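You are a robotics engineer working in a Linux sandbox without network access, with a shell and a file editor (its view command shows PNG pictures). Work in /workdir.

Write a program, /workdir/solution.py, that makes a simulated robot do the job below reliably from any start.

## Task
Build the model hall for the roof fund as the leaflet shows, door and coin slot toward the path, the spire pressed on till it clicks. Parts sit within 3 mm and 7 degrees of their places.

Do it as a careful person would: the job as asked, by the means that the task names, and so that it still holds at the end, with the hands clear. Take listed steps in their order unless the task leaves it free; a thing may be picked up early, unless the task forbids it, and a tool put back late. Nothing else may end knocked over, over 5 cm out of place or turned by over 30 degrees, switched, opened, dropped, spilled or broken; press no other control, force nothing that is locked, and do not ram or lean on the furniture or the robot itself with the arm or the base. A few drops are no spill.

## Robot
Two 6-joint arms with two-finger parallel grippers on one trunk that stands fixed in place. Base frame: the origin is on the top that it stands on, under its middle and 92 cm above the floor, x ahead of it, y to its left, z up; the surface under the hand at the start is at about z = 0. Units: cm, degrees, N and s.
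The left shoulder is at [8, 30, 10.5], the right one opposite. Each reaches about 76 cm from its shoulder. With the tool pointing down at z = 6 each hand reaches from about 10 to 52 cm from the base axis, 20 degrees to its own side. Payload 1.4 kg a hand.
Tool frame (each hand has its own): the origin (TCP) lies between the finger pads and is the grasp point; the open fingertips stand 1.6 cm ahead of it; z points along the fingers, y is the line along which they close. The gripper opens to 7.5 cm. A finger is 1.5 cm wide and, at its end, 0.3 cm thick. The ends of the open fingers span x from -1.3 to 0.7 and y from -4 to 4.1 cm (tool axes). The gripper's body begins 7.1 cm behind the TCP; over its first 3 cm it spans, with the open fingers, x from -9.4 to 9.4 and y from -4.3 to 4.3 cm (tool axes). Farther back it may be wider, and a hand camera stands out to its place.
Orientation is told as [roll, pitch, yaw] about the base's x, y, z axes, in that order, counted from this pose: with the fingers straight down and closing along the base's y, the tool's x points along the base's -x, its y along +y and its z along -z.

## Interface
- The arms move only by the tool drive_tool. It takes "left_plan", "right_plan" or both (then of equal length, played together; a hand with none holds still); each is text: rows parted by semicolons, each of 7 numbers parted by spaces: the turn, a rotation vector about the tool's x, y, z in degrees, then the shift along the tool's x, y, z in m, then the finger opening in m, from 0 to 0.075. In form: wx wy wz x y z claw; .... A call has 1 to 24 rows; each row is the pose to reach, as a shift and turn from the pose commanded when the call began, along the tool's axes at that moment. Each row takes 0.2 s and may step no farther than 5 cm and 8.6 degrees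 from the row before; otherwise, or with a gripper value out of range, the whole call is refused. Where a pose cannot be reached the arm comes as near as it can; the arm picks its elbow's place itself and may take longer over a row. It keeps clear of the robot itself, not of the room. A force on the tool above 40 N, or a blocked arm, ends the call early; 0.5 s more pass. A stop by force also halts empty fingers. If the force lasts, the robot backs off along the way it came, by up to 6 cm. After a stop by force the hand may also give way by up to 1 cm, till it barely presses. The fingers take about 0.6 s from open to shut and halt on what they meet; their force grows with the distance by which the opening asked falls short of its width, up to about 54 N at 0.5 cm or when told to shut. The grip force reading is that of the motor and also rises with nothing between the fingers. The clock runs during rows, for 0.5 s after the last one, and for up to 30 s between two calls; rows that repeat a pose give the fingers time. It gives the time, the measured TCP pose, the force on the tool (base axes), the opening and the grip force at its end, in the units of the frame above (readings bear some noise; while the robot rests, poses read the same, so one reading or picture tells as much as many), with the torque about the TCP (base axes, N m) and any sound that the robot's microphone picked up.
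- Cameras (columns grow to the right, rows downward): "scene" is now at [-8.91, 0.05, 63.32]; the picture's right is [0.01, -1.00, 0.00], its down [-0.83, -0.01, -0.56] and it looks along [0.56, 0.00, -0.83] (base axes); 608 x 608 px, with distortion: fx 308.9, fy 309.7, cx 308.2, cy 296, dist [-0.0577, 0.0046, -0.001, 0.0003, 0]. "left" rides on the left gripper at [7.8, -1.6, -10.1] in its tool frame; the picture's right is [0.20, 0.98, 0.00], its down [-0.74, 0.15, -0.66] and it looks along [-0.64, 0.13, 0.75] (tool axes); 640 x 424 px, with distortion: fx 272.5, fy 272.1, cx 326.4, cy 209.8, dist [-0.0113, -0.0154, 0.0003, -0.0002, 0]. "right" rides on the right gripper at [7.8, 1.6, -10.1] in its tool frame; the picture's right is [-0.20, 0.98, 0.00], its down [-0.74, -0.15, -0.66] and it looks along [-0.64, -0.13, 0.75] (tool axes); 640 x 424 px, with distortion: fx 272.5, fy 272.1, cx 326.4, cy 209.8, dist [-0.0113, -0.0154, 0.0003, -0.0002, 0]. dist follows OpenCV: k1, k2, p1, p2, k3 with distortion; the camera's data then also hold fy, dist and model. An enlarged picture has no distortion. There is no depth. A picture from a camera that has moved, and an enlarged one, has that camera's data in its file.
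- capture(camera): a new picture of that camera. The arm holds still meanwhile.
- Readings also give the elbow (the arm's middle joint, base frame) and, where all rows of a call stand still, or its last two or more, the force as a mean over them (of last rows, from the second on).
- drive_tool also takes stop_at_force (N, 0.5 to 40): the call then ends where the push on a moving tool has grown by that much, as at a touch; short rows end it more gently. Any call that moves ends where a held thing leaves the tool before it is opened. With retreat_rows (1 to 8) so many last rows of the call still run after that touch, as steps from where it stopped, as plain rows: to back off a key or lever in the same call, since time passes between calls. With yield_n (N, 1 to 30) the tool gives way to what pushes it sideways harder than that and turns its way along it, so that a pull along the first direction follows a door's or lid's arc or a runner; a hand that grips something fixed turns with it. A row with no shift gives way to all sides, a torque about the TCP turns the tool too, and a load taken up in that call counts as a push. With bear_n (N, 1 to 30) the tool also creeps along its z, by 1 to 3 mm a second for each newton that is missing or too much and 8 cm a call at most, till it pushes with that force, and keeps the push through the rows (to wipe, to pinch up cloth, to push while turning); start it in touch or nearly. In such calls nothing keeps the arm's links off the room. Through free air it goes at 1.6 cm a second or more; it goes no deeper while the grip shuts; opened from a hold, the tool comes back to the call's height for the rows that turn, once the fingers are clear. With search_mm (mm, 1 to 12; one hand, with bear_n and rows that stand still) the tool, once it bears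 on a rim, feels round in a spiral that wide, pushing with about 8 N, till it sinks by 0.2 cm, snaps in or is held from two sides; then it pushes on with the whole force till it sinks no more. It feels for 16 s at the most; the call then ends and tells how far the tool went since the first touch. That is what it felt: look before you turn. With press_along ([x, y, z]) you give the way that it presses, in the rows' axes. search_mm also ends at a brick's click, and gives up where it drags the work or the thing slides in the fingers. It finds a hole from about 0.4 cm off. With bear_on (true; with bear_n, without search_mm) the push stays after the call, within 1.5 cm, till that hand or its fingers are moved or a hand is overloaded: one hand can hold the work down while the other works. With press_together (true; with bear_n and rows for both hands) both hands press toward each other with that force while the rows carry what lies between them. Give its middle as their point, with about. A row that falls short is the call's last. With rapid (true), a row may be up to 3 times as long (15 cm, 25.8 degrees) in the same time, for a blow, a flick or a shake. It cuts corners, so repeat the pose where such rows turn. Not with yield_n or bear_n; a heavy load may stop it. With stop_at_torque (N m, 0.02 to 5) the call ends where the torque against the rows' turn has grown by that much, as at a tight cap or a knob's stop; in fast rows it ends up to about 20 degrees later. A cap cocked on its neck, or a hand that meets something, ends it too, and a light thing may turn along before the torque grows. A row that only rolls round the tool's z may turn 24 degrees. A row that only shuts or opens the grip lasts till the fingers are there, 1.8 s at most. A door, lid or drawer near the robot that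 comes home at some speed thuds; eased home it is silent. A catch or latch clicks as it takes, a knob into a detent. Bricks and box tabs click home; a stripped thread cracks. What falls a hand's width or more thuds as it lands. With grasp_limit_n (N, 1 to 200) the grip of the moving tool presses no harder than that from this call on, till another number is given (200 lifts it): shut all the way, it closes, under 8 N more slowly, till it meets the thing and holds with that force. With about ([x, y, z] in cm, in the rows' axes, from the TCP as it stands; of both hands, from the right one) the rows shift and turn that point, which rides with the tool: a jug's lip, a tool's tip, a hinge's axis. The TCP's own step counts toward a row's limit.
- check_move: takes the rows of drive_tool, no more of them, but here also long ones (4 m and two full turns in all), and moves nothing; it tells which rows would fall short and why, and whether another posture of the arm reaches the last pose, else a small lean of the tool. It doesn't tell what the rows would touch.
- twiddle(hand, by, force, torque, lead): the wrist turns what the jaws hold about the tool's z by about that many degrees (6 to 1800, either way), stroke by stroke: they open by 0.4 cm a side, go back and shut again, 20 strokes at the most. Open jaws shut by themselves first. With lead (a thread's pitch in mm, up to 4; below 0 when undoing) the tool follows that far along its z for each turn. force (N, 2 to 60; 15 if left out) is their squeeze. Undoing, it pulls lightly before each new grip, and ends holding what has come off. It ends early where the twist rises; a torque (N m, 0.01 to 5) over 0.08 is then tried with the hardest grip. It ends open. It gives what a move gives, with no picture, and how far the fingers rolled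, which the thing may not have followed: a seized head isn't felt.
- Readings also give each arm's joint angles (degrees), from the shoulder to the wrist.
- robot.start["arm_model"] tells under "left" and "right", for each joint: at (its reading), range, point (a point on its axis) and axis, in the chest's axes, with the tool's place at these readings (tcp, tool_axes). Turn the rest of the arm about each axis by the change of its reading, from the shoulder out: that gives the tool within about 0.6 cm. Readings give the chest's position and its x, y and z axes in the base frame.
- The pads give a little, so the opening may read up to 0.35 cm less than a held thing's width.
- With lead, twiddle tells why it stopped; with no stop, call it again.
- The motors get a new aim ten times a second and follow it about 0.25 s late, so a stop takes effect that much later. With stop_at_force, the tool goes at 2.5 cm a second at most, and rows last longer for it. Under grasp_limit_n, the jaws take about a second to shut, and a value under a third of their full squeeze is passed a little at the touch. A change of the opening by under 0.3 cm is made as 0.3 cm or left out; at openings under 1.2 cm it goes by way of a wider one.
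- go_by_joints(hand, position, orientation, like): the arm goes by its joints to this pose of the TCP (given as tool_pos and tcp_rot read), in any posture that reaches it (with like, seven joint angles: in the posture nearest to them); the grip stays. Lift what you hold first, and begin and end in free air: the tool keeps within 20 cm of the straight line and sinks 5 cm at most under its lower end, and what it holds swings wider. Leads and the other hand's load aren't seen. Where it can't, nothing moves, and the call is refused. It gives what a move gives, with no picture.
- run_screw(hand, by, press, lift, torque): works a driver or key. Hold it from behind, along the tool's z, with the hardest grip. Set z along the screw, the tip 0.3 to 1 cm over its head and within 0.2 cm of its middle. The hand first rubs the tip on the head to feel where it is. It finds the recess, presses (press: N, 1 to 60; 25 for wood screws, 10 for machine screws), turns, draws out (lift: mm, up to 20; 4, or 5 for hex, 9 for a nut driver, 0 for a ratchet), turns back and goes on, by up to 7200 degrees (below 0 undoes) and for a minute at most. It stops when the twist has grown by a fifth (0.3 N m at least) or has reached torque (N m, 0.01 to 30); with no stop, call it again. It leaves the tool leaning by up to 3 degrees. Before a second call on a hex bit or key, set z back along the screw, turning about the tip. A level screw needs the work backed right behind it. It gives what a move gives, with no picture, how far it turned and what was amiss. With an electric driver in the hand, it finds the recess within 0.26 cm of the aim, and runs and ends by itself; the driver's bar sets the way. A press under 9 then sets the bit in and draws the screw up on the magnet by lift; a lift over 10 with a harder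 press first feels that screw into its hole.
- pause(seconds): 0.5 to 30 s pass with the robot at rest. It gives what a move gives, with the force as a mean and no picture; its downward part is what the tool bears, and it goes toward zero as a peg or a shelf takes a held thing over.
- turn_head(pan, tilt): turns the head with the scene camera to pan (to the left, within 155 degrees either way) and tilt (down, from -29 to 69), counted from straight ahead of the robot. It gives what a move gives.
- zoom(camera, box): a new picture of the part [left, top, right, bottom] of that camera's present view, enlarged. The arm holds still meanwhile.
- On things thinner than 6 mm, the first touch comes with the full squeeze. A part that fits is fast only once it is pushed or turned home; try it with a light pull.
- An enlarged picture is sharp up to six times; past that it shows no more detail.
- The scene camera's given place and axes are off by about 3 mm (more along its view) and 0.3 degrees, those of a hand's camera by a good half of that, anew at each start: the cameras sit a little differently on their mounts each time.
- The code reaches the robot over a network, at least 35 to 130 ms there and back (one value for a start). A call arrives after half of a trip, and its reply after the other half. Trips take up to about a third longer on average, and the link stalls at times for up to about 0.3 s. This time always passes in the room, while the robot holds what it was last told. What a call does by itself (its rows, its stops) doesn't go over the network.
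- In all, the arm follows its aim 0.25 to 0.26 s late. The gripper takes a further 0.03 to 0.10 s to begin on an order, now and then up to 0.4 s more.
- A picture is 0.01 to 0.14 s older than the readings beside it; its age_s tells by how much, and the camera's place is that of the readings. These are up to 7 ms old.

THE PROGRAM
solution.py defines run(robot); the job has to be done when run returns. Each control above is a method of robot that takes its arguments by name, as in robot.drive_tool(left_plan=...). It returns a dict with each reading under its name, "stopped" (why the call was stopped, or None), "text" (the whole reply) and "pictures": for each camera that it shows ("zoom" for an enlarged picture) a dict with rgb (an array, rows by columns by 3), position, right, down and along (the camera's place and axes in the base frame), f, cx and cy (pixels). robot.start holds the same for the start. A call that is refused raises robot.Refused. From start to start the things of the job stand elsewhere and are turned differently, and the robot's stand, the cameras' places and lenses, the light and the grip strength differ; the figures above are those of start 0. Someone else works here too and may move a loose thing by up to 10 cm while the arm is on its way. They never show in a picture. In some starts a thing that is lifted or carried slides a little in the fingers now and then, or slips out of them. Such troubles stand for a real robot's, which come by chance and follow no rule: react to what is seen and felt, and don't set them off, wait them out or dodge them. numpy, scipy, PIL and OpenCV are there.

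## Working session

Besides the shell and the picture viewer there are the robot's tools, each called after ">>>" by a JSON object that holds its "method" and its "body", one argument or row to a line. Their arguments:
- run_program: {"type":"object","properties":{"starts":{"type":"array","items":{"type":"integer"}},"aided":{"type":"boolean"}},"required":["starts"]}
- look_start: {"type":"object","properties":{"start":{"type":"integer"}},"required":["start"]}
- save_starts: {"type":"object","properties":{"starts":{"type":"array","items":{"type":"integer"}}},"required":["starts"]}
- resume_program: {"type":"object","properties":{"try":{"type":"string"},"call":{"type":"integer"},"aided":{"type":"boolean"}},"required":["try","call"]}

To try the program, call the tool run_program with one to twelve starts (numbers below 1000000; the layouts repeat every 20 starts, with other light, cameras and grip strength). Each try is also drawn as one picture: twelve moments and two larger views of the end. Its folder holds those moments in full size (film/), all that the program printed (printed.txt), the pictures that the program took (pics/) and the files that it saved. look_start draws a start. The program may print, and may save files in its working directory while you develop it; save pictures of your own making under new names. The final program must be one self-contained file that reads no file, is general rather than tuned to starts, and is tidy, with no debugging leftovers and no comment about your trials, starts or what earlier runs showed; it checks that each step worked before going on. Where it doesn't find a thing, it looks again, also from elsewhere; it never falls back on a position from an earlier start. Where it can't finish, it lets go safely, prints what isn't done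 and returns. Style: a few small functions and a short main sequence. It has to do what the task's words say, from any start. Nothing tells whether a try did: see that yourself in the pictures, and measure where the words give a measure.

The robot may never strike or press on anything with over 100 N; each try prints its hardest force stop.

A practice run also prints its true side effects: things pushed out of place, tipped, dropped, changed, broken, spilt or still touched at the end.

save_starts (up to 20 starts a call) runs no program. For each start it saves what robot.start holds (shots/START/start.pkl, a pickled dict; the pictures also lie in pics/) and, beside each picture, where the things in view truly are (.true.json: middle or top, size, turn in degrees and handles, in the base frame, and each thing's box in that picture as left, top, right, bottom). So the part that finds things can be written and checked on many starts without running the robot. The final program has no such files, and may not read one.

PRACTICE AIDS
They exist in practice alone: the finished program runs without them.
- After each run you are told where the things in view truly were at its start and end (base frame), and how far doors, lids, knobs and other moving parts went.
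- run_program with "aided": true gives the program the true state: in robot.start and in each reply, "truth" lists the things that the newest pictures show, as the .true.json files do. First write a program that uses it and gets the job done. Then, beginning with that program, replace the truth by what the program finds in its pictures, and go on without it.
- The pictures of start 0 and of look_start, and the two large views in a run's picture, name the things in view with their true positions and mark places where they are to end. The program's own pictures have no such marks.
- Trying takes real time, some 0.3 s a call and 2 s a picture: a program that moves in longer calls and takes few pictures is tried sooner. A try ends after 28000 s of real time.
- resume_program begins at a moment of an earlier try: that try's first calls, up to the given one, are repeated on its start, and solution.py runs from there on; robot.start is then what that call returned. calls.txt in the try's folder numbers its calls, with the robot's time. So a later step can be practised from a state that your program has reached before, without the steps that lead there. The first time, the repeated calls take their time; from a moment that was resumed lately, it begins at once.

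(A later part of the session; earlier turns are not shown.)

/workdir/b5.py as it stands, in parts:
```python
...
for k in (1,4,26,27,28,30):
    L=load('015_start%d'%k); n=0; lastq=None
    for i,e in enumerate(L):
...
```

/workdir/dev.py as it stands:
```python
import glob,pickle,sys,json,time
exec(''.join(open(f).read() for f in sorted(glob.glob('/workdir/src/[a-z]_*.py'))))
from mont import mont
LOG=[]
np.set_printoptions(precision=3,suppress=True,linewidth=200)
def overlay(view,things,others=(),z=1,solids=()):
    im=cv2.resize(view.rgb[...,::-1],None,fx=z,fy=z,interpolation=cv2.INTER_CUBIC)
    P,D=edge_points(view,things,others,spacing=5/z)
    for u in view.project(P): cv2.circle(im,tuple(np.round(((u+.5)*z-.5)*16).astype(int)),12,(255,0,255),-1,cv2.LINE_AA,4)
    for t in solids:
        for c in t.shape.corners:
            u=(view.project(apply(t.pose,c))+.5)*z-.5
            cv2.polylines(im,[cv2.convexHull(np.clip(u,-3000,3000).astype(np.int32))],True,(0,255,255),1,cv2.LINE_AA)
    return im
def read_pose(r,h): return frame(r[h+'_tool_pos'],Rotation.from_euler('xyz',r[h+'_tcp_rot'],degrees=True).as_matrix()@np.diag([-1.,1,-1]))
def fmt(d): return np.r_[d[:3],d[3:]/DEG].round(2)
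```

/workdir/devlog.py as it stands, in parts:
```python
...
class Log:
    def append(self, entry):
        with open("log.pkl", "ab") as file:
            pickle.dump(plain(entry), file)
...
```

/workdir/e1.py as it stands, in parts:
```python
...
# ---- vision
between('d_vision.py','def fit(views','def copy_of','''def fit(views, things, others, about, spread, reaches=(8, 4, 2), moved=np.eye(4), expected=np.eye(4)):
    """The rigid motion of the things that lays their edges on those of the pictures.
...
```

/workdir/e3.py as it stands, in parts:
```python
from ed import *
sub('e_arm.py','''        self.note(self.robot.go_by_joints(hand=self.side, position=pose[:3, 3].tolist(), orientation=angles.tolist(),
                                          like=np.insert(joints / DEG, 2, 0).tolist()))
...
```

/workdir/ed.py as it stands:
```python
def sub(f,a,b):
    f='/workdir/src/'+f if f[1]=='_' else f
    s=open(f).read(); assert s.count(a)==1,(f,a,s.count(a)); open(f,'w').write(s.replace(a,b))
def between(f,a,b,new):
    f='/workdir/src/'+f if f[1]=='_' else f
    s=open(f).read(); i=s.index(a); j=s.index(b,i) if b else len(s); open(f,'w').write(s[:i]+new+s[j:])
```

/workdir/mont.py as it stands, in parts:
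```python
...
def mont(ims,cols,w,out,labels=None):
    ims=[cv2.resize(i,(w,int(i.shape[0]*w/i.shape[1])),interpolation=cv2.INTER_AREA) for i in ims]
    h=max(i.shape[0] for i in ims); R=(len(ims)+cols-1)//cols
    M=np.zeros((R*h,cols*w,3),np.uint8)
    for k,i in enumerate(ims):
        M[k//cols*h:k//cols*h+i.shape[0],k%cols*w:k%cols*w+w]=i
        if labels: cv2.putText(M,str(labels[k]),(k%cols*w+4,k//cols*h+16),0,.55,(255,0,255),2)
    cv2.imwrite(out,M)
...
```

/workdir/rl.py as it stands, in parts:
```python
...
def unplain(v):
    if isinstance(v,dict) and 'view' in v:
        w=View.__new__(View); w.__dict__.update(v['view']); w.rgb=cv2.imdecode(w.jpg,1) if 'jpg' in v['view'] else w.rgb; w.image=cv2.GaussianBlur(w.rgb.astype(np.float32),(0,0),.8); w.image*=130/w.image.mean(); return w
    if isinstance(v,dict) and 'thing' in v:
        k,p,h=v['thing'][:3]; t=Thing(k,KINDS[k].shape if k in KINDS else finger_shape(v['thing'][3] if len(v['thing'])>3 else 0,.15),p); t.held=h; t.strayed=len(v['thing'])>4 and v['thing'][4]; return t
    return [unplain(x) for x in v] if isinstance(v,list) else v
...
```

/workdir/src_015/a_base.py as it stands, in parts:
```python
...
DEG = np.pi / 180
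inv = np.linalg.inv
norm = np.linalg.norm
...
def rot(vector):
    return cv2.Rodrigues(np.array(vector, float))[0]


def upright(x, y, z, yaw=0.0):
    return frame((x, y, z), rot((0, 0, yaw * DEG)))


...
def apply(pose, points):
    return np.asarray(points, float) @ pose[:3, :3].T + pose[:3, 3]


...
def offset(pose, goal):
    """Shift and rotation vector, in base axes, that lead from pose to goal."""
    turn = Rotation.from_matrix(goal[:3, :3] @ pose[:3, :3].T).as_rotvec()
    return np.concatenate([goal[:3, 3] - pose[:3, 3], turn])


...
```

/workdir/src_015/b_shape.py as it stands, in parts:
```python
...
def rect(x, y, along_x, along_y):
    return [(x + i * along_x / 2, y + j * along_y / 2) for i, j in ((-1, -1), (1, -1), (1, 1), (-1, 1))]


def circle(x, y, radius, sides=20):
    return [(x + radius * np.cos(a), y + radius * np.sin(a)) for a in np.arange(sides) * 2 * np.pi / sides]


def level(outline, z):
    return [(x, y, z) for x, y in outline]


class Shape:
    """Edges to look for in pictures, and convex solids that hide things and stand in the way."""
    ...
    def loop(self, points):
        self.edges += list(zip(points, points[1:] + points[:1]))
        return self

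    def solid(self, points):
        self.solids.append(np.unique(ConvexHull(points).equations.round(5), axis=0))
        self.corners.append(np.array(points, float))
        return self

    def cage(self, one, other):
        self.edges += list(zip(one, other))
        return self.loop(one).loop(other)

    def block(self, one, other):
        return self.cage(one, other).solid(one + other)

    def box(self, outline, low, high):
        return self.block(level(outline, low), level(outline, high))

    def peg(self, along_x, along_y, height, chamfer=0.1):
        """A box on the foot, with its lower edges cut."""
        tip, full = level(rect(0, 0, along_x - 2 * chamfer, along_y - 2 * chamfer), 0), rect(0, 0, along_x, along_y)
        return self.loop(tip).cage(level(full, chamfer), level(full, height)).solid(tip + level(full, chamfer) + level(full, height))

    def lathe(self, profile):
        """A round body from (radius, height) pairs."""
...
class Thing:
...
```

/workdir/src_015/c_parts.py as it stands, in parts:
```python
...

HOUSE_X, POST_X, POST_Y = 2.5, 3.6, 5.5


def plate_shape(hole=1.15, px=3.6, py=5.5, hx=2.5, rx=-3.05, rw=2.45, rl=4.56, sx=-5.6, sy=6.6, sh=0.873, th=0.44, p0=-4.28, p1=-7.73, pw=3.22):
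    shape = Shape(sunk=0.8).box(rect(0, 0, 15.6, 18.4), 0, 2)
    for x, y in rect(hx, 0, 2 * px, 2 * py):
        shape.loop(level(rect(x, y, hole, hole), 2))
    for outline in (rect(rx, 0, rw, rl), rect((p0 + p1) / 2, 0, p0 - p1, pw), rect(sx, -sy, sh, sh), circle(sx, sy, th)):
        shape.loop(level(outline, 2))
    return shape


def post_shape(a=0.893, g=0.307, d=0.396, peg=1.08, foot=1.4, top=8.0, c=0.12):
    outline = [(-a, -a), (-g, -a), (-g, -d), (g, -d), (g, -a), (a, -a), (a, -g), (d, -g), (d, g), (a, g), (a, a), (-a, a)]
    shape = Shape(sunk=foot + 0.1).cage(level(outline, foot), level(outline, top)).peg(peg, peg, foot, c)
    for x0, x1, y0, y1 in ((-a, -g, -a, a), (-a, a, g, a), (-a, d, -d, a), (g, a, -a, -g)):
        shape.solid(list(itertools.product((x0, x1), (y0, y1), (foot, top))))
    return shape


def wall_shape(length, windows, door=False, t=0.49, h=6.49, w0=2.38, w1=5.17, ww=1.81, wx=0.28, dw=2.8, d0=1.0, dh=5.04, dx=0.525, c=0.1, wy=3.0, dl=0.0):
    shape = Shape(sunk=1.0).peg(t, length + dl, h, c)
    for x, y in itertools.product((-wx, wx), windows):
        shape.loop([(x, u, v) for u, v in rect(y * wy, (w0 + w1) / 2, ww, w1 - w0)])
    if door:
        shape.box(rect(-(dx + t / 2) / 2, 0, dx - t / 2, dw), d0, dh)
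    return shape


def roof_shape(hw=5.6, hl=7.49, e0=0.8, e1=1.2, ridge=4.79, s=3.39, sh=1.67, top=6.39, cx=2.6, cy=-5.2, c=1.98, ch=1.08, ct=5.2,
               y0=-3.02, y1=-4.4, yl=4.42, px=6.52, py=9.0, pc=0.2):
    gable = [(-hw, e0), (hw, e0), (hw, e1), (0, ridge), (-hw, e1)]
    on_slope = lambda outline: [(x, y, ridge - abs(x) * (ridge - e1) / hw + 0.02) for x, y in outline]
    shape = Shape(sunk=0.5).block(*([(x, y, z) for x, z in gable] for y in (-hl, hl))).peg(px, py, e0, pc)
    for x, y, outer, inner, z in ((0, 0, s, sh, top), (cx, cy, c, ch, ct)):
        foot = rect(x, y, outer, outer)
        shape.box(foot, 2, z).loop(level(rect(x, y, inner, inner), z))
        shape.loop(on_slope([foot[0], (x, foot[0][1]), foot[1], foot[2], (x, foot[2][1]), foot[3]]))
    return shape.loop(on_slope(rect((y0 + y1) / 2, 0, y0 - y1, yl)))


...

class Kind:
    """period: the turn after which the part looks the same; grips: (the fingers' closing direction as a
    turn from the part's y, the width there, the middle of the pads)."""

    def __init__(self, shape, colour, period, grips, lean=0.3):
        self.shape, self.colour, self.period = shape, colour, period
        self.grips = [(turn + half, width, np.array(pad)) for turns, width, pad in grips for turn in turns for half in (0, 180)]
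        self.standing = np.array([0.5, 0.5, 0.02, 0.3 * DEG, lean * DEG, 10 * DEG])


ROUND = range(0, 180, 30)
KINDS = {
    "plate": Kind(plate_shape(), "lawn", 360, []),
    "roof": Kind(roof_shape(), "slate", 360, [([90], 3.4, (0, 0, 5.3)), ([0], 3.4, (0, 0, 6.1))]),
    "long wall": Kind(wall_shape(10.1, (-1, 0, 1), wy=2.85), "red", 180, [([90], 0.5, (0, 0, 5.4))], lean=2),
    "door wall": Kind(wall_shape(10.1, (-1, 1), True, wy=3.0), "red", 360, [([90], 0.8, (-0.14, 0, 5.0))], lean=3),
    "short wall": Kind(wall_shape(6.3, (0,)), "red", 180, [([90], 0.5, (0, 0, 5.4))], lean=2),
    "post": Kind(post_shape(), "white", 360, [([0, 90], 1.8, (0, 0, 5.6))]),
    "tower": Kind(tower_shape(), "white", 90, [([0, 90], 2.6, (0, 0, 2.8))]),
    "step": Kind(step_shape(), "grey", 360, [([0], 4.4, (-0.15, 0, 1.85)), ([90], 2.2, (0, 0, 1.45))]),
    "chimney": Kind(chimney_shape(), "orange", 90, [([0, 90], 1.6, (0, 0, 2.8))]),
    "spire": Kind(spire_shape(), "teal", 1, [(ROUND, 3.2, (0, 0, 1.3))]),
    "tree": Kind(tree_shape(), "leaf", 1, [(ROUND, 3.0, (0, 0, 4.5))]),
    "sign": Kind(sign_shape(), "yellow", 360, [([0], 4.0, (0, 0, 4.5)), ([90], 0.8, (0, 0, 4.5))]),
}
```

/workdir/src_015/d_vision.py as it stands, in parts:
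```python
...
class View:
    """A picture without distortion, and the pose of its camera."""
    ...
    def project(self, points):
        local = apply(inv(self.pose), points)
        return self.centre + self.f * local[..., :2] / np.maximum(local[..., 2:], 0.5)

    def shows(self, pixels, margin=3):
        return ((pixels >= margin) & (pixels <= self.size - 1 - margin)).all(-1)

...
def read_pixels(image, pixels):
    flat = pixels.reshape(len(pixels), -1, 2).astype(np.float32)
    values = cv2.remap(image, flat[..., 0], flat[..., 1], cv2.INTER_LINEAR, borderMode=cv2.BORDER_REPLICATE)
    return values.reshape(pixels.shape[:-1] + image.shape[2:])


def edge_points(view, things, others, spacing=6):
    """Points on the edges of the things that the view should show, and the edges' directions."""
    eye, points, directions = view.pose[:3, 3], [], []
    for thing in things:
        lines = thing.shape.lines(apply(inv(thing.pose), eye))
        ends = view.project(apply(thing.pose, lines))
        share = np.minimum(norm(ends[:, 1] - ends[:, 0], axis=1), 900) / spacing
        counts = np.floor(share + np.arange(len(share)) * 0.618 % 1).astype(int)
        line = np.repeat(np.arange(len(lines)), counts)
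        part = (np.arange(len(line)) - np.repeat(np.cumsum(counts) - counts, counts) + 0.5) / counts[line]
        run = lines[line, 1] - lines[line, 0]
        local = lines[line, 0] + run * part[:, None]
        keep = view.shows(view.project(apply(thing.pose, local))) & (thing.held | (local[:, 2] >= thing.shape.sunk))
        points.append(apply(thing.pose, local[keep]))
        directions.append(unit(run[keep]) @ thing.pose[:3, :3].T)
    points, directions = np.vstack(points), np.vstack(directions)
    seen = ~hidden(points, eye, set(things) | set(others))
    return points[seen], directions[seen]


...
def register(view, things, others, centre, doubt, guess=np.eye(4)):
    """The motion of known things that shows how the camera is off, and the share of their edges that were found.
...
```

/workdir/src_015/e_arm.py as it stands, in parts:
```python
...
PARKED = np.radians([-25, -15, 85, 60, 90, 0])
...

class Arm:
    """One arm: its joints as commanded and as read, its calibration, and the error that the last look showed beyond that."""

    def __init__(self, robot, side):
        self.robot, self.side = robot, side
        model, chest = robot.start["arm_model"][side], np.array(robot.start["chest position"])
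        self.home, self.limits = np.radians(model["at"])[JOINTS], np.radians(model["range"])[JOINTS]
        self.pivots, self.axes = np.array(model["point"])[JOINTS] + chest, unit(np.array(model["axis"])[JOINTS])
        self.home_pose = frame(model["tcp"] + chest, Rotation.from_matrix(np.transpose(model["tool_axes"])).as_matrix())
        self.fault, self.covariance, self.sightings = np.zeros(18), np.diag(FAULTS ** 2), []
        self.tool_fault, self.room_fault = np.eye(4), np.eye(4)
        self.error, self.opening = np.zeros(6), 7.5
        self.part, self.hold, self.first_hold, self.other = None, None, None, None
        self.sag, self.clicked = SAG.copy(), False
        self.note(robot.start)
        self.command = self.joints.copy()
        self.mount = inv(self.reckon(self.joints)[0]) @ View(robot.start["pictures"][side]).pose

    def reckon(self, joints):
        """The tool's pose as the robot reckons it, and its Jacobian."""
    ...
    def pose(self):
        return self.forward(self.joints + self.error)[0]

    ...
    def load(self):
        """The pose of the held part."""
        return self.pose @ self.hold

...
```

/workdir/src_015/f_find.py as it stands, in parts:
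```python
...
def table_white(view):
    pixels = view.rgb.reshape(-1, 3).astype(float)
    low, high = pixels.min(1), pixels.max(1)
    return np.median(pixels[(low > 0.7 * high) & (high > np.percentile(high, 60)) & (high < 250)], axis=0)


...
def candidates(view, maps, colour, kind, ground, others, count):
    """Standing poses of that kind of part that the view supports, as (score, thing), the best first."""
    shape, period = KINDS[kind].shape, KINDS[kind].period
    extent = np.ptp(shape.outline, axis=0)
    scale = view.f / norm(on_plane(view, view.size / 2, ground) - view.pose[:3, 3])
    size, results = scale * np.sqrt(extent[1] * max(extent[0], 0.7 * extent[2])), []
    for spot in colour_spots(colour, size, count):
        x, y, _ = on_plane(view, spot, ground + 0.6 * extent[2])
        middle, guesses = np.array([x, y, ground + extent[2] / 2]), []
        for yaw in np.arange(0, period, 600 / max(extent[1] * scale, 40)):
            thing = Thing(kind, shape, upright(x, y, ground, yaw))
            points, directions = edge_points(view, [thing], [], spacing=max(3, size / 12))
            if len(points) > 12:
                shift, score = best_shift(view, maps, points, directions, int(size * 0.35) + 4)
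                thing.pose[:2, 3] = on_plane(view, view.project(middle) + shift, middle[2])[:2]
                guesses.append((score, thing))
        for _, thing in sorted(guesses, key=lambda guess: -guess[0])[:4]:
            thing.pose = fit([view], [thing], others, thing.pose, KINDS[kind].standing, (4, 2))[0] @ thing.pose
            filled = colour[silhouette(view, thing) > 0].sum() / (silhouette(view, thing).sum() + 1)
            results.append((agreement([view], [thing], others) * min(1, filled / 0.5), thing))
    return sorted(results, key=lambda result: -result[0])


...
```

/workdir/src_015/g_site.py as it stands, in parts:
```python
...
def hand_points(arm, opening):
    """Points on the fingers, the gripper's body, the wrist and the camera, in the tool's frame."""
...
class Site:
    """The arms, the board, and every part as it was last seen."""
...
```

View /workdir/pics/m.png

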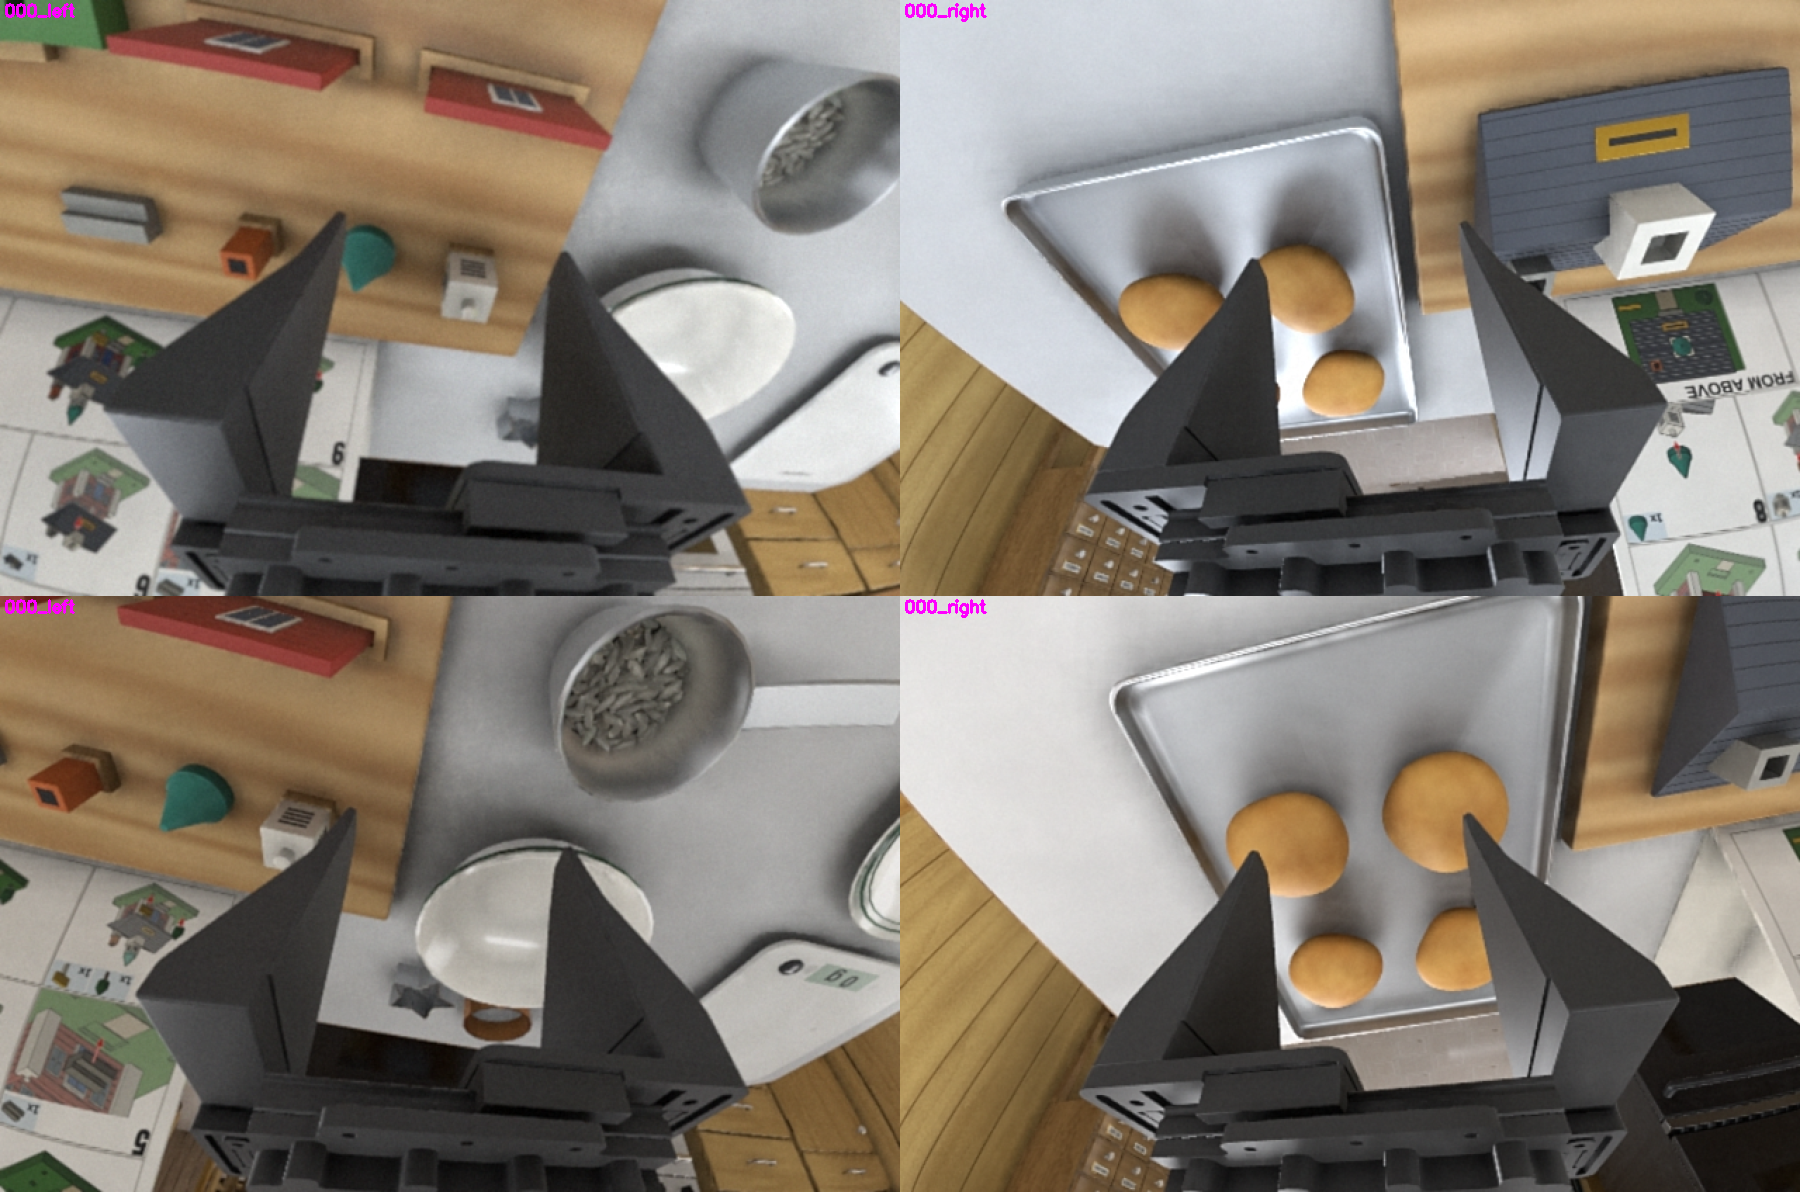

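```bash
cd /workdir; cat > e4.py <<'EOF'
from ed import *
# shapes
between('c_parts.py','HOUSE_X, POST_X','class Kind:','''HOUSE_X, POST_X, POST_Y = 2.5, 3.6, 5.5


def plate_shape():
    shape = Shape(sunk=0.8).box(rect(0, 0, 15.6, 18.4), 0, 2)
    holes = [rect(x, y, 1.15, 1.15) for x, y in rect(HOUSE_X, 0, 2 * POST_X, 2 * POST_Y)]
    recess, path = rect(-3.05, 0, 2.45, 4.56), rect(-6.005, 0, 3.45, 3.22)
    for outline in holes + [recess, path, rect(-5.6, -6.6, 0.873, 0.873), circle(-5.6, 6.6, 0.44)]:
        shape.loop(level(outline, 2))
    return shape


def post_shape():
    side, groove, floor, foot, top = 0.893, 0.307, 0.396, 1.4, 8.0
    outline = [(-side, -side), (-groove, -side), (-groove, -floor), (groove, -floor), (groove, -side), (side, -side),
               (side, -groove), (floor, -groove), (floor, groove), (side, groove), (side, side), (-side, side)]
    shape = Shape(sunk=foot + 0.1).cage(level(outline, foot), level(outline, top)).peg(1.08, 1.08, foot, 0.12)
    for xs, ys in (((-side, -groove), (-side, side)), ((-side, side), (groove, side)),
                   ((-side, floor), (-floor, side)), ((groove, side), (-side, -groove))):
        shape.solid(list(itertools.product(xs, ys, (foot, top))))
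    return shape


def wall_shape(length, windows):
    shape = Shape(sunk=1.0).peg(0.49, length, 6.49, 0.1)
    for x, middle in itertools.product((-0.28, 0.28), windows):
        shape.loop([(x, y, z) for y, z in rect(middle, 3.78, 1.81, 2.79)])
    return shape


def roof_shape():
    half, ridge, eave = 5.6, 4.8, 1.2
    gable = [(-half, 0.82), (half, 0.82), (half, eave), (0, ridge), (-half, eave)]

    def on_slope(outline):
        return [(x, y, ridge - abs(x) * (ridge - eave) / half + 0.02) for x, y in outline]

    shape = Shape(sunk=0.5).block(*([(x, y, z) for x, z in gable] for y in (-7.49, 7.49))).peg(6.52, 9.0, 0.82, 0.2)
    for x, y, outer, inner, top in ((0, 0, 3.4, 1.67, 6.4), (2.6, -5.2, 1.98, 1.07, 5.2)):
        foot = rect(x, y, outer, outer)
        shape.box(foot, 2, top).loop(level(rect(x, y, inner, inner), top))
        shape.loop(on_slope([foot[0], (x, foot[0][1]), foot[1], foot[2], (x, foot[2][1]), foot[3]]))
    return shape.loop(on_slope(rect(-3.71, 0, 1.38, 4.42)))


def tower_shape():
    shape = Shape(sunk=1.1).peg(1.59, 1.59, 1.03, 0.13).box(rect(0, 0, 2.58, 2.58), 1.03, 3.8)
    for yaw, louvre in itertools.product((0, 90, 180, 270), (1.8, 2.2, 2.6, 3.0)):
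        shape.loop(apply(upright(0, 0, 0, yaw), [(1.31, y, z) for y, z in rect(0, louvre, 1.41, 0.22)]).tolist())
    return shape.lathe([(0.4, 3.8), (0.4, 4.61), (0.28, 4.73)])


def tree_shape():
    shape = Shape(sunk=1.6).lathe([(0.385, 0), (0.385, 3.09)]).lathe([(1.28, 3.09), (1.465, 3.24), (1.5, 5.08), (0.3, 7.1)])
    shape.edges = [edge for edge in shape.edges if edge[0][2] != 5.08]  # the crown's shoulder is smooth
    return shape


SHAPES = {
    "plate": plate_shape(), "post": post_shape(), "roof": roof_shape(), "tower": tower_shape(), "tree": tree_shape(),
    "short wall": wall_shape(6.3, [0]), "long wall": wall_shape(10.1, [-2.85, 0, 2.85]),
    "door wall": wall_shape(10.1, [-3, 3]).box(rect(-0.39, 0, 0.29, 2.8), 1.03, 5.07),
    "step": Shape().peg(2.21, 4.39, 1.01, 0.13).box(rect(0.53, 0, 1.15, 4.39), 1.01, 1.54),
    "chimney": Shape(sunk=1.1).peg(1, 1, 1.03, 0.12).box(rect(0, 0, 1.59, 1.59), 1.03, 3.6).loop(level(rect(0, 0, 0.93, 0.93), 3.6)),
    "spire": Shape().lathe([(1.6, 0), (1.6, 1)]).lathe([(1.48, 1), (0.18, 4)]),
    "sign": Shape(sunk=1.6).peg(0.8, 0.8, 3.12, 0.1).box(rect(0, 0, 0.8, 3.99), 3.12, 5.28)}

# a finger's sections: the place along the tool's z, its ends in x, and its thickness
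FINGER = np.array([(-6.8, -9.3, 1.0, 2.4), (-4.6, -6.3, 0.8, 2.25), (-1.1, -3.1, 0.7, 0.8), (1.7, -0.6, 0.62, 0.28)])
# a finger's outline before the hand camera, with y counted from its pad
FINGER_OUTLINE = [(0.63, 2.205, -4.6), (0.62, 0.76, -1.1), (0.615, 0.275, 1.57), (0.57, 0, 1.7), (-0.62, -0.035, 1.53), (-4.59, 0.175, -3)]


def finger_shape(width, grow=0.0):
    shape = Shape()
    for side, k in itertools.product((-1, 1), range(len(FINGER) - 1)):
        shape.solid([(x, side * (width / 2 + y), z + grow) for z, far, near, thick in FINGER[k:k + 2]
                     for x in (far - grow, near + grow) for y in (-grow, thick + grow)])
    return shape.solid(list(itertools.product((-9.3, 1.8), (-5.5, 5.5), (-10, -6.8))))


''')
between('c_parts.py','class Kind:',None,'''class Kind:
    """period: the turn after which the part looks the same; grips: (the fingers' closing directions as
    turns from the part's y, the width there, the middle of the pads); lean: how far it may lean as it stands."""

    def __init__(self, colour, period, grips, lean=0.3):
        self.colour, self.period = colour, period
        self.grips = [(turn + half, width, np.array(pad)) for turns, width, pad in grips for turn in turns for half in (0, 180)]
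        self.standing = np.array([0.5, 0.5, 0.02, 0.3 * DEG, lean * DEG, 10 * DEG])


ROUND = range(0, 180, 30)
KINDS = {
    "plate": Kind("lawn", 360, []),
    "roof": Kind("slate", 360, [([90], 3.4, (0, 0, 5.3)), ([0], 3.4, (0, 0, 6.1))]),
    "long wall": Kind("red", 180, [([90], 0.5, (0, 0, 5.4))], lean=2),
    "door wall": Kind("red", 360, [([90], 0.8, (-0.14, 0, 5.0))], lean=3),
    "short wall": Kind("red", 180, [([90], 0.5, (0, 0, 5.4))], lean=2),
    "post": Kind("white", 360, [([0, 90], 1.8, (0, 0, 5.6))]),
    "tower": Kind("white", 90, [([0, 90], 2.6, (0, 0, 2.8))]),
    "step": Kind("grey", 360, [([0], 4.4, (-0.15, 0, 1.85)), ([90], 2.2, (0, 0, 1.45))]),
    "chimney": Kind("orange", 90, [([0, 90], 1.6, (0, 0, 2.8))]),
    "spire": Kind("teal", 1, [(ROUND, 3.2, (0, 0, 1.3))]),
    "tree": Kind("leaf", 1, [(ROUND, 3.0, (0, 0, 4.5))]),
    "sign": Kind("yellow", 360, [([0], 4.0, (0, 0, 4.5)), ([90], 0.8, (0, 0, 4.5))])}
''')
sub('f_find.py','shape, period = KINDS[kind].shape, KINDS[kind].period','shape, period = SHAPES[kind], KINDS[kind].period')
for f in ('rl.py','tplan.py'):
    s=open(f).read().replace('KINDS[k].shape','SHAPES[k]'); open(f,'w').write(s)
# edges behind the camera
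sub('d_vision.py','''        keep = view.shows(view.project(apply(thing.pose, local))) & (thing.held | (local[:, 2] >= thing.shape.sunk))
        points.append(apply(thing.pose, local[keep]))
''','''        placed = apply(thing.pose, local)
        keep = view.shows(view.project(placed)) & ((placed - eye) @ view.pose[:3, 2] > 1.5)
        keep &= thing.held | (local[:, 2] >= thing.shape.sunk)
        points.append(placed[keep])
''')
# mount
sub('e_arm.py','''class Arm:
''','''def camera_mount(view, tool, width):
    """The hand camera's pose on the tool, bettered by how the fingers show in its picture."""
    view.pose, fingers = inv(tool) @ view.pose, Thing("fingers", Shape(sunk=-99), np.eye(4))
    for side in (-1, 1):
        outline = [(x, side * (width / 2 + y), z) for x, y, z in FINGER_OUTLINE]
        fingers.shape.edges += list(zip(outline, outline[1:]))
    motion, found = register(view, [fingers], [], view.pose[:3, 3], np.diag(np.repeat([0.2, 0.17 * DEG], 3) ** 2))
    LOG.append(("mount", found, offset(view.pose, inv(motion) @ view.pose))) #dev
    return inv(motion) @ view.pose if found > 0.6 else view.pose


class Arm:
''')
sub('e_arm.py','self.mount = inv(self.reckon(self.joints)[0]) @ View(robot.start["pictures"][side]).pose','self.mount = camera_mount(View(robot.start["pictures"][side]), self.reckon(self.joints)[0], self.width)')
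EOF
python3 e4.py; cat > t7.py <<'EOF'
from dev import *
E=[]
for k in range(20):
    class R: start=pickle.load(open(f'shots/{k}/start.pkl','rb'))
    LOG.clear(); t=time.time(); S=Site(R)
    print(k,*['%.2f %s'%(e[1],fmt(e[2])) for e in LOG],round(time.time()-t,1)); E+=[e[2] for e in LOG]
print(fmt(np.mean(E[0::2],0)),fmt(np.mean(E[1::2],0)),fmt(np.std(E,0)))
EOF
python3 t7.py
```

```text
0 0.92 [-0.3   0.09  0.28 -0.02  0.01 -0.  ] 0.92 [ 0.26  0.11 -0.08 -0.07  0.04  0.03] 0.0
1 0.94 [-0.26  0.   -0.05 -0.03 -0.06  0.01] 0.88 [ 0.01 -0.01  0.2   0.04  0.01 -0.02] 0.0
2 0.93 [-0.31  0.02 -0.15 -0.12 -0.05  0.06] 0.93 [-0.1   0.19  0.06 -0.08  0.01  0.  ] 0.0
3 0.94 [ 0.47  0.14 -0.39 -0.07 -0.01 -0.01] 0.88 [-0.   -0.07  0.24  0.02  0.03 -0.01] 0.0
4 0.91 [ 0.05 -0.1  -0.31 -0.03 -0.02  0.02] 0.88 [-0.07 -0.1   0.24  0.03  0.02 -0.  ] 0.0
5 0.95 [-0.13 -0.03  0.31  0.01  0.01  0.01] 0.89 [-0.08  0.05 -0.28 -0.02 -0.02 -0.01] 0.0
6 0.91 [ 0.08 -0.07 -0.14 -0.06  0.    0.04] 0.94 [-0.02  0.07  0.25 -0.08  0.05  0.02] 0.0
7 0.92 [-0.11  0.02 -0.07 -0.02  0.01  0.01] 0.90 [-0.1   0.06 -0.   -0.04 -0.02  0.01] 0.0
8 0.92 [-0.02  0.02  0.1   0.04  0.01 -0.02] 0.90 [ 0.1   0.02 -0.11 -0.13  0.    0.07] 0.0
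9 0.93 [-0.3  -0.1   0.08  0.04 -0.02  0.02] 0.92 [ 0.16  0.02  0.03 -0.01  0.03  0.01] 0.0
10 0.94 [-0.09 -0.   -0.04 -0.05  0.03  0.02] 0.91 [-0.11  0.08  0.24 -0.02  0.06 -0.02] 0.0
11 0.89 [-0.02  0.12  0.13 -0.09  0.05  0.02] 0.93 [ 0.09 -0.03  0.04  0.07  0.03 -0.03] 0.0
12 0.94 [-0.06 -0.07 -0.05 -0.01 -0.03  0.01] 0.91 [-0.27  0.17  0.23 -0.11  0.01  0.02] 0.0
13 0.92 [ 0.01  0.19  0.15 -0.04  0.02 -0.02] 0.94 [ 0.01  0.01 -0.05  0.04  0.03 -0.02] 0.0
14 0.91 [-0.05 -0.1  -0.07 -0.08  0.01  0.04] 0.94 [-0.1  -0.06  0.23 -0.02  0.04  0.02] 0.0
15 0.92 [-0.14  0.04  0.19 -0.04 -0.01  0.01] 0.94 [ 0.05 -0.12  0.09  0.11  0.02 -0.02] 0.0
16 0.93 [-0.28 -0.06 -0.03 -0.03 -0.07  0.02] 0.91 [ 0.22  0.05  0.07 -0.02  0.05  0.01] 0.0
17 0.94 [-0.24  0.01  0.15  0.07  0.01 -0.03] 0.94 [ 0.07 -0.03  0.06 -0.01  0.02  0.02] 0.0
18 0.93 [ 0.11  0.14 -0.13 -0.    0.   -0.04] 0.93 [-0.07 -0.01 -0.08  0.06 -0.02 -0.03] 0.0
19 0.92 [-0.19 -0.21  0.08 -0.   -0.03  0.05] 0.94 [ 0.01 -0.2   0.17 -0.05  0.03  0.08] 0.0
[-0.09  0.    0.   -0.03 -0.01  0.01] [ 0.    0.01  0.08 -0.01  0.02  0.01] [0.16 0.09 0.17 0.05 0.03 0.03]
```

```bash
cd /workdir; cat > t8.py <<'EOF'
from rl import *
import collections
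C=collections.Counter(); ex={}
for k in (1,4,23,26,27,28,29,30,31,32):
    L=load('015_start%d'%k)
    for i,e in enumerate(L):
        if e[0]=='drive':
            for line in e[7].split('\n'):
                key=re.sub(r'[-\d.]+','#',line)[:90]
                C[key]+=1; ex.setdefault(key,(k,i,line[:400]))
for key,n in C.most_common(): print(n,ex[key])
EOF
python3 t8.py; ls runs/015_start1; tail -30 runs/015_start1/printed.txt | cut -c1-400
```

```text
4256 (1, 17, 't: 15.3')
4256 (1, 17, 'left_tool_pos: [33.73, 42.83, 32.38]')
4256 (1, 17, 'left_tcp_rot: [-0.4, -51.5, 26.1]')
4256 (1, 17, 'left_contact_force: [-1.1, 0.1, -3.4]')
4256 (1, 17, 'left_torque: [0.06, -0.08, -0.01]')
4256 (1, 17, 'left_width: 7.49')
4256 (1, 17, 'left_grip_force: 0.2')
4256 (1, 17, 'left_joint angles: [-24.5, -17.1, 0.0, 84.2, 61.3, 90.8, 1.0]')
4256 (1, 17, 'left_elbow: [0.82, 27.6, 35.7]')
4256 (1, 17, 'right_tool_pos: [34.32, -43.23, 31.55]')
4256 (1, 17, 'right_tcp_rot: [0.3, -49.9, -25.9]')
4256 (1, 17, 'right_contact_force: [0.2, 1.0, 2.9]')
4256 (1, 17, 'right_torque: [0.06, 0.12, -0.07]')
4256 (1, 17, 'right_width: 7.49')
4256 (1, 17, 'right_grip_force: 0.0')
4256 (1, 17, 'right_joint angles: [-24.9, -15.4, 0.0, 84.2, 61.2, 90.5, 0.7]')
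4256 (1, 17, 'right_elbow: [1.5, -27.9, 36.0]')
4256 (1, 17, 'chest position: [0.01, -0.01, 10.51]')
4256 (1, 17, 'chest axes: [[1.0, 0.0, 0.0], [0.0, 1.0, 0.0], [0.0, 0.0, 1.0]]')
4256 (1, 17, 'head pan, tilt: [-0.1, 55.0]')
2726 (1, 17, "left joints allow a turn about the tool's z of: [120.0, -120.0]")
1530 (1, 38, "right joints allow a turn about the tool's z of: [120.0, -120.0]")
470 (1, 75, 'left_mean force: [0.06, -0.79, 1.55]')
470 (1, 75, 'right_mean force: [0.45, 0.02, -0.13]')
18 (1, 1286, "right hand out of reach, approached as far as the arm can: row 17 (row 17: the arm would meet the robot's body; short by 0.4 cm and 1.0 degrees)")
8 (1, 1184, 'heard: snap')
4 (4, 1101, 'the right forearm leant on something, up to 8 N')
1 (1, 1470, 'right hand out of reach, approached as far as the arm can: row 3 (row 3: joint 4 at its end (1 is at the shoulder); short by 0.7 cm and 1.0 degrees)')
1 (1, 1493, "right hand out of reach, approached as far as the arm can: row 4 (row 4: the arm can't take that pose from this posture; short by 0.5 cm and 1.0 degrees)")
calls.txt
film
film.png
log.pkl
pics
printed.txt
solution.py
Trying anew: the door wall is not where it was
Trying anew: the fingers did not close on the sign
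Trying anew: the fingers did not close on the sign
Trying anew: the fingers did not close on the sign
Trying anew: the sign is not where it was
Trying anew: the sign is not where it was
^^^^^^^^^^^^^^^^^^^^^^^^^^^^^^^^^^^^^^^^^^^^^^
  File "solution.py", line 1514, in build
    raise Trouble(f"the {seat.kind} could not be built in")
<run_path>.Trouble: the sign could not be built in
```

```bash
cd /workdir; cat > t8.py <<'EOF'
from rl import *
class R: start=pickle.load(open('shots/1/start.pkl','rb'))
S=Site(R); A={a.side:a for a in S.arms}
def cam(a,q): return (a.reckon(q)[0]@a.mount)[:3,3]
def pivots(a,joints):
    turn, shift, P = np.eye(3), np.zeros(3), []
    for k, vector in enumerate(a.axes * (joints - a.home)[:, None]):
        P.append(turn @ a.pivots[k] + shift); turn = turn @ rot(vector); shift = P[-1] - turn @ a.pivots[k]
    return np.array(P)
print(A['right'].pivots, A['right'].limits/DEG)
for k in (1,4,23,26,27,28,29,30,31,32):
    L=load('015_start%d'%k); m=[]
    for i,e in enumerate(L):
        if e[0]=='drive':
            a=A[e[1]]; d=[norm(cam(a,q)-a.pivots[1]) for q in e[2]]; dz=[norm((cam(a,q)-a.pivots[0])[:2]) for q in e[2]]
            w=[pivots(a,q)[3] for q in e[2]]; j=np.argmax([x[2] for x in w])
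            m.append((min(d),min(dz),i))
            if 'out of reach' in e[7] and k==1 and i<1500: print(k,i,'d %.1f dz %.1f'%(min(d),min(dz)),cam(a,e[2][-1]).round(1),re.search(r'row \d+ \(.*',e[7]).group(0))
            if 'leant' in e[7]: print(k,i,'LEANT',[(x.round(0).tolist()) for x in w[::4]], (e[2][::6]/DEG).round())
    print(k,np.round(sorted(m)[0],1))
EOF
python3 t8.py
```

```text
[[  6.01 -30.01   6.42]
 [  8.01 -29.99  10.51]
 [ 19.55 -29.88  34.26]
 [ 44.71 -29.65  36.09]
 [ 48.53 -29.61  28.62]
 [ 44.52 -29.6   25.17]] [[-148.  173.]
 [ -88.  118.]
 [   2.  175.]
 [ -88.   88.]
 [   2.  178.]
 [-118.  118.]]
1 1286 d 5.2 dz 4.2 [ 11.  -30.3  14.9] row 17 (row 17: the arm would meet the robot's body; short by 0.4 cm and 1.0 degrees)
1 1295 d 4.5 dz 6.3 [ 12.3 -30.1  12.5] row 10 (row 10: the arm would meet the robot's body; short by 0.6 cm and 1.0 degrees)
1 1300 d 4.4 dz 6.1 [ 12.2 -30.2  12.5] row 1 (row 1: the arm would meet the robot's body; short by 0.4 cm and 4.0 degrees)
1 1308 d 4.3 dz 6.1 [ 12.2 -30.2  12.4] row 3 (row 3: the arm would meet the robot's body; short by 0.4 cm and 3.0 degrees)
1 1316 d 4.3 dz 6.1 [ 12.2 -30.3  12.3] row 3 (row 3: the arm would meet the robot's body; short by 0.4 cm and 2.0 degrees)
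1 1331 d 5.2 dz 4.1 [ 11.  -30.1  14.9] row 15 (row 15: the arm would meet the robot's body; short by 2.2 cm and 3.0 degrees)
1 1340 d 4.5 dz 6.2 [ 12.3 -30.1  12.4] row 13 (row 13: the arm would meet the robot's body; short by 0.7 cm and 1.0 degrees)
1 1345 d 4.2 dz 6.1 [ 12.2 -30.3  12.1] row 1 (row 1: the arm would meet the robot's body; short by 0.4 cm and 3.0 degrees)
1 1382 d 5.2 dz 4.1 [ 11.  -30.1  14.9] row 15 (row 15: the arm would meet the robot's body; short by 2.2 cm and 2.0 degrees)
1 1391 d 4.5 dz 6.1 [ 12.2 -30.2  12.4] row 12 (row 12: the arm would meet the robot's body; short by 0.4 cm and 1.0 degrees)
1 1396 d 4.2 dz 6.1 [ 12.2 -30.3  11.7] row 1 (row 1: the arm would meet the robot's body; short by 0.9 cm and 4.0 degrees)
1 1416 d 4.1 dz 6.1 [ 12.2 -30.3  11.5] row 3 (row 3: the arm would meet the robot's body; short by 0.3 cm and 2.0 degrees)
1 1434 d 5.2 dz 4.0 [ 11.  -30.2  14.9] row 15 (row 15: the arm would meet the robot's body; short by 2.2 cm and 2.0 degrees)
1 1443 d 4.5 dz 6.1 [ 12.2 -30.2  12.4] row 12 (row 12: the arm would meet the robot's body; short by 0.3 cm and 0.0 degrees)
1 1448 d 4.1 dz 6.1 [ 12.2 -30.2  11.4] row 1 (row 1: the arm would meet the robot's body; short by 1.4 cm and 4.0 degrees)
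1 1470 d 13.7 dz 5.9 [ 11.9 -30.3  26.1] row 3 (row 3: joint 4 at its end (1 is at the shoulder); short by 0.7 cm and 1.0 degrees)
1 1478 d 5.2 dz 3.5 [ 11.  -30.2  14.9] row 15 (row 15: the arm would meet the robot's body; short by 2.2 cm and 2.0 degrees)
1 1487 d 4.6 dz 5.7 [ 12.3 -30.2  12.5] row 17 (row 17: the arm would meet the robot's body; short by 0.7 cm and 2.0 degrees)
1 1492 d 4.1 dz 6.1 [ 12.2 -30.3  11.2] row 1 (row 1: the arm would meet the robot's body; short by 1.6 cm and 4.0 degrees)
1 1493 d 5.1 dz 6.3 [ 12.9 -30.4  16.5] row 4 (row 4: the arm can't take that pose from this posture; short by 0.5 cm and 1.0 degrees)
1 [   4.1    6.1 1448. ]
4 1101 LEANT [[24.0, 5.0, 45.0], [30.0, -3.0, 47.0], [32.0, -11.0, 49.0], [33.0, -18.0, 50.0], [31.0, -25.0, 51.0], [28.0, -31.0, 51.0]] [[ 62.  38.  32.  87. 125.  58.]
 [ 43.  26.  43.  81. 117.  45.]
 [ 23.  14.  55.  75. 109.  32.]
 [  4.   2.  67.  69. 102.  19.]]
4 [  13.8   14.5 1484. ]
23 [ 14.2  14.9 247. ]
26 [  10.5   11.2 1401. ]
27 1047 LEANT [[26.0, 0.0, 47.0], [30.0, -7.0, 48.0], [32.0, -14.0, 49.0], [32.0, -21.0, 50.0], [30.0, -27.0, 51.0], [27.0, -31.0, 51.0]] [[ 56.  29.  45.  85. 112.  53.]
 [ 38.  19.  54.  80. 107.  41.]
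 [ 20.   9.  63.  74. 102.  29.]
 [  2.  -1.  72.  68.  97.  18.]]
27 [  10.2   11.  1565. ]
28 1226 LEANT [[28.0, -0.0, 47.0], [32.0, -7.0, 48.0], [33.0, -15.0, 50.0], [32.0, -21.0, 51.0], [30.0, -27.0, 51.0], [27.0, -32.0, 51.0]] [[ 53.  32.  38.  81.  81. -32.]
 [ 36.  21.  48.  76.  83. -25.]
 [ 18.  11.  59.  72.  85. -18.]
 [  1.  -0.  69.  67.  87. -11.]]
28 [ 15.9  16.9 740. ]
29 [ 13.3  10.1 775. ]
30 [  10.6    9.9 1239. ]
31 [ 14.    9.4 351. ]
32 1080 LEANT [[29.0, -1.0, 47.0], [32.0, -8.0, 49.0], [33.0, -15.0, 50.0], [33.0, -22.0, 51.0], [30.0, -27.0, 51.0], [27.0, -32.0, 51.0]] [[ 51.  34.  36.  83.  78. -34.]
 [ 34.  22.  47.  78.  81. -27.]
 [ 17.  11.  58.  73.  83. -19.]
 [  0.   0.  69.  68.  86. -11.]]
32 [  10.9   11.6 1507. ]
```

```bash
cd /workdir; cat > t9.py <<'EOF'
from rl import *
class R: start=pickle.load(open('shots/1/start.pkl','rb'))
S=Site(R); A={a.side:a for a in S.arms}
def pivots(a,joints):
    turn, shift, P = np.eye(3), np.zeros(3), []
    for k, vector in enumerate(a.axes * (joints - a.home)[:, None]):
        P.append(turn @ a.pivots[k] + shift); turn = turn @ rot(vector); shift = P[-1] - turn @ a.pivots[k]
    return np.array(P)
a=A['right']
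for q in ([-25,-15,85,60,90,0],[-25,-15,100,50,90,0],[-25,-15,105,35,90,0],[-25,-10,100,35,90,0],[-25,-20,110,35,90,0]):
    q=np.radians(q); P=pivots(a,q); T=a.reckon(q)[0]; H=apply(T,hand_points(a,7.5)); print((q/DEG).round(),P[2].round(),P[3].round(),T[:3,3].round(),'z',T[:3,2].round(2),H.min(0).round(),H.max(0).round())
for k in (1,4,26,27,28,30):
    L=load('015_start%d'%k); st=None; M={}
    for i,e in enumerate(L):
        if e[0]=='step': st=e[1]
        if e[0]=='drive':
            a=A[e[1]]; w=np.array([pivots(a,q)[3] for q in e[2]]); j=w[:,2].argmax()
            if min(norm(e[2]-PARKED,axis=1))>.6 and w[j,2]>M.get(st,[0,0,0])[2]: M[st]=w[j].round().astype(int).tolist()
    print(k,{s:m for s,m in M.items() if m[2]>44})
EOF
python3 t9.py
```

```text
[-25. -15.  85.  60.  90.   0.] [  2. -28.  36.] [ 21. -37.  50.] [ 35. -43.  31.] z [ 0.69 -0.32 -0.64] [ 20. -49.  30.] [ 38. -34.  50.]
[-25. -15. 100.  50.  90.   0.] [  2. -28.  36.] [ 23. -38.  44.] [ 36. -44.  24.] z [ 0.64 -0.3  -0.71] [ 22. -50.  22.] [ 40. -35.  44.]
[-25. -15. 105.  35.  90.   0.] [  2. -28.  36.] [ 24. -38.  42.] [ 39. -46.  25.] z [ 0.74 -0.35 -0.57] [ 23. -51.  22.] [ 43. -35.  43.]
[-25. -10. 100.  35.  90.   0.] [  4. -29.  37.] [ 26. -39.  43.] [ 41. -47.  25.] z [ 0.74 -0.35 -0.57] [ 25. -52.  23.] [ 45. -36.  43.]
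[-25. -20. 110.  35.  90.   0.] [ -0. -27.  35.] [ 22. -37.  41.] [ 37. -45.  24.] z [ 0.74 -0.35 -0.57] [ 21. -50.  21.] [ 41. -34.  42.]
1 {0: [28, -18, 45], 1: [28, -11, 45], 4: [26, 6, 46], 6: [30, -5, 46], 7: [25, -4, 45], 9: [26, -9, 47], 10: [29, -7, 46], 11: [28, 8, 47], 12: [25, 7, 48], 13: [26, 4, 51]}
4 {4: [29, 18, 45], 5: [29, 15, 45], 6: [31, 20, 45], 9: [23, 2, 45], 10: [28, 11, 47], 11: [29, 9, 47], 12: [28, 12, 48], 13: [27, 15, 49]}
26 {3: [25, 3, 45], 4: [26, 15, 45], 5: [29, 8, 45], 6: [32, 10, 45], 7: [25, 10, 45], 9: [25, -1, 45], 10: [30, 10, 48], 11: [24, 11, 48], 12: [23, 15, 49], 13: [27, 12, 51]}
27 {1: [21, -1, 45], 3: [25, 3, 45], 4: [25, 15, 45], 5: [29, 8, 46], 6: [30, 12, 46], 7: [24, 10, 46], 9: [24, -2, 47], 10: [29, 11, 48], 11: [26, 15, 48], 12: [23, 15, 50], 13: [26, 11, 52], 14: [18, -4, 46]}
28 {1: [26, 3, 45], 3: [23, -3, 45], 4: [24, 15, 45], 5: [29, 8, 46], 6: [28, 17, 45], 7: [23, 9, 45], 9: [27, -3, 46], 10: [28, 10, 48], 11: [28, 8, 49], 12: [23, 14, 50], 13: [26, 11, 52]}
30 {1: [20, -1, 45], 3: [24, 2, 45], 4: [25, 14, 45], 5: [29, 7, 46], 6: [28, 16, 45], 7: [23, 10, 45], 9: [26, -2, 46], 10: [28, 10, 48], 11: [28, 7, 49], 12: [23, 14, 50], 13: [26, 11, 52], 14: [20, -4, 45]}
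```

```bash
cd /workdir; cat > t10.py <<'EOF'
from rl import *
S=[]
for run in ['015_start%d'%k for k in (1,4,23,26,27,28,29,30,31,32)]:
    L=load(run); sv=[e for e in L if e[0]=='survey']
    S.append((run,sv))
pickle.dump(S,open('surveys.pkl','wb'))
ims=[]
for run,sv in S:
    e=unplain(sv[0]); v,T=e[1],e[2]; w=table_white(v); P=T[0].pose
    d=Thing('door wall',SHAPES['door wall'],P@upright(-5.5,20,0))
    door=apply(d.pose,[(-0.5,y,z) for y in(-.7,0,.7) for z in(2,3,4)]); c=read_pixels(v.image,v.project(door))[:,0]/1
    me=[t for t in T if t.kind=='door wall'][0]
    print(run,len(sv),c.mean(0).round(),w,((c[:,2]-c[:,0])/(c[:,2]+c[:,0])).mean().round(2),fmt(offset(d.pose,me.pose)))
    u=v.project(apply(d.pose,(0,0,3))).astype(int); ims.append(overlay(v,[me],T,1)[max(u[1]-130,0):u[1]+130,max(u[0]-160,0):u[0]+160])
mont(ims,5,380,'pics/m.png')
EOF
python3 t10.py
```

```text
Traceback (most recent call last):
  File "/workdir/t10.py", line 13, in <module>
    print(run,len(sv),c.mean(0).round(),w,((c[:,2]-c[:,0])/(c[:,2]+c[:,0])).mean().round(2),fmt(offset(d.pose,me.pose)))
                                            ~^^^^^
IndexError: too many indices for array: array is 1-dimensional, but 2 were indexed
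```

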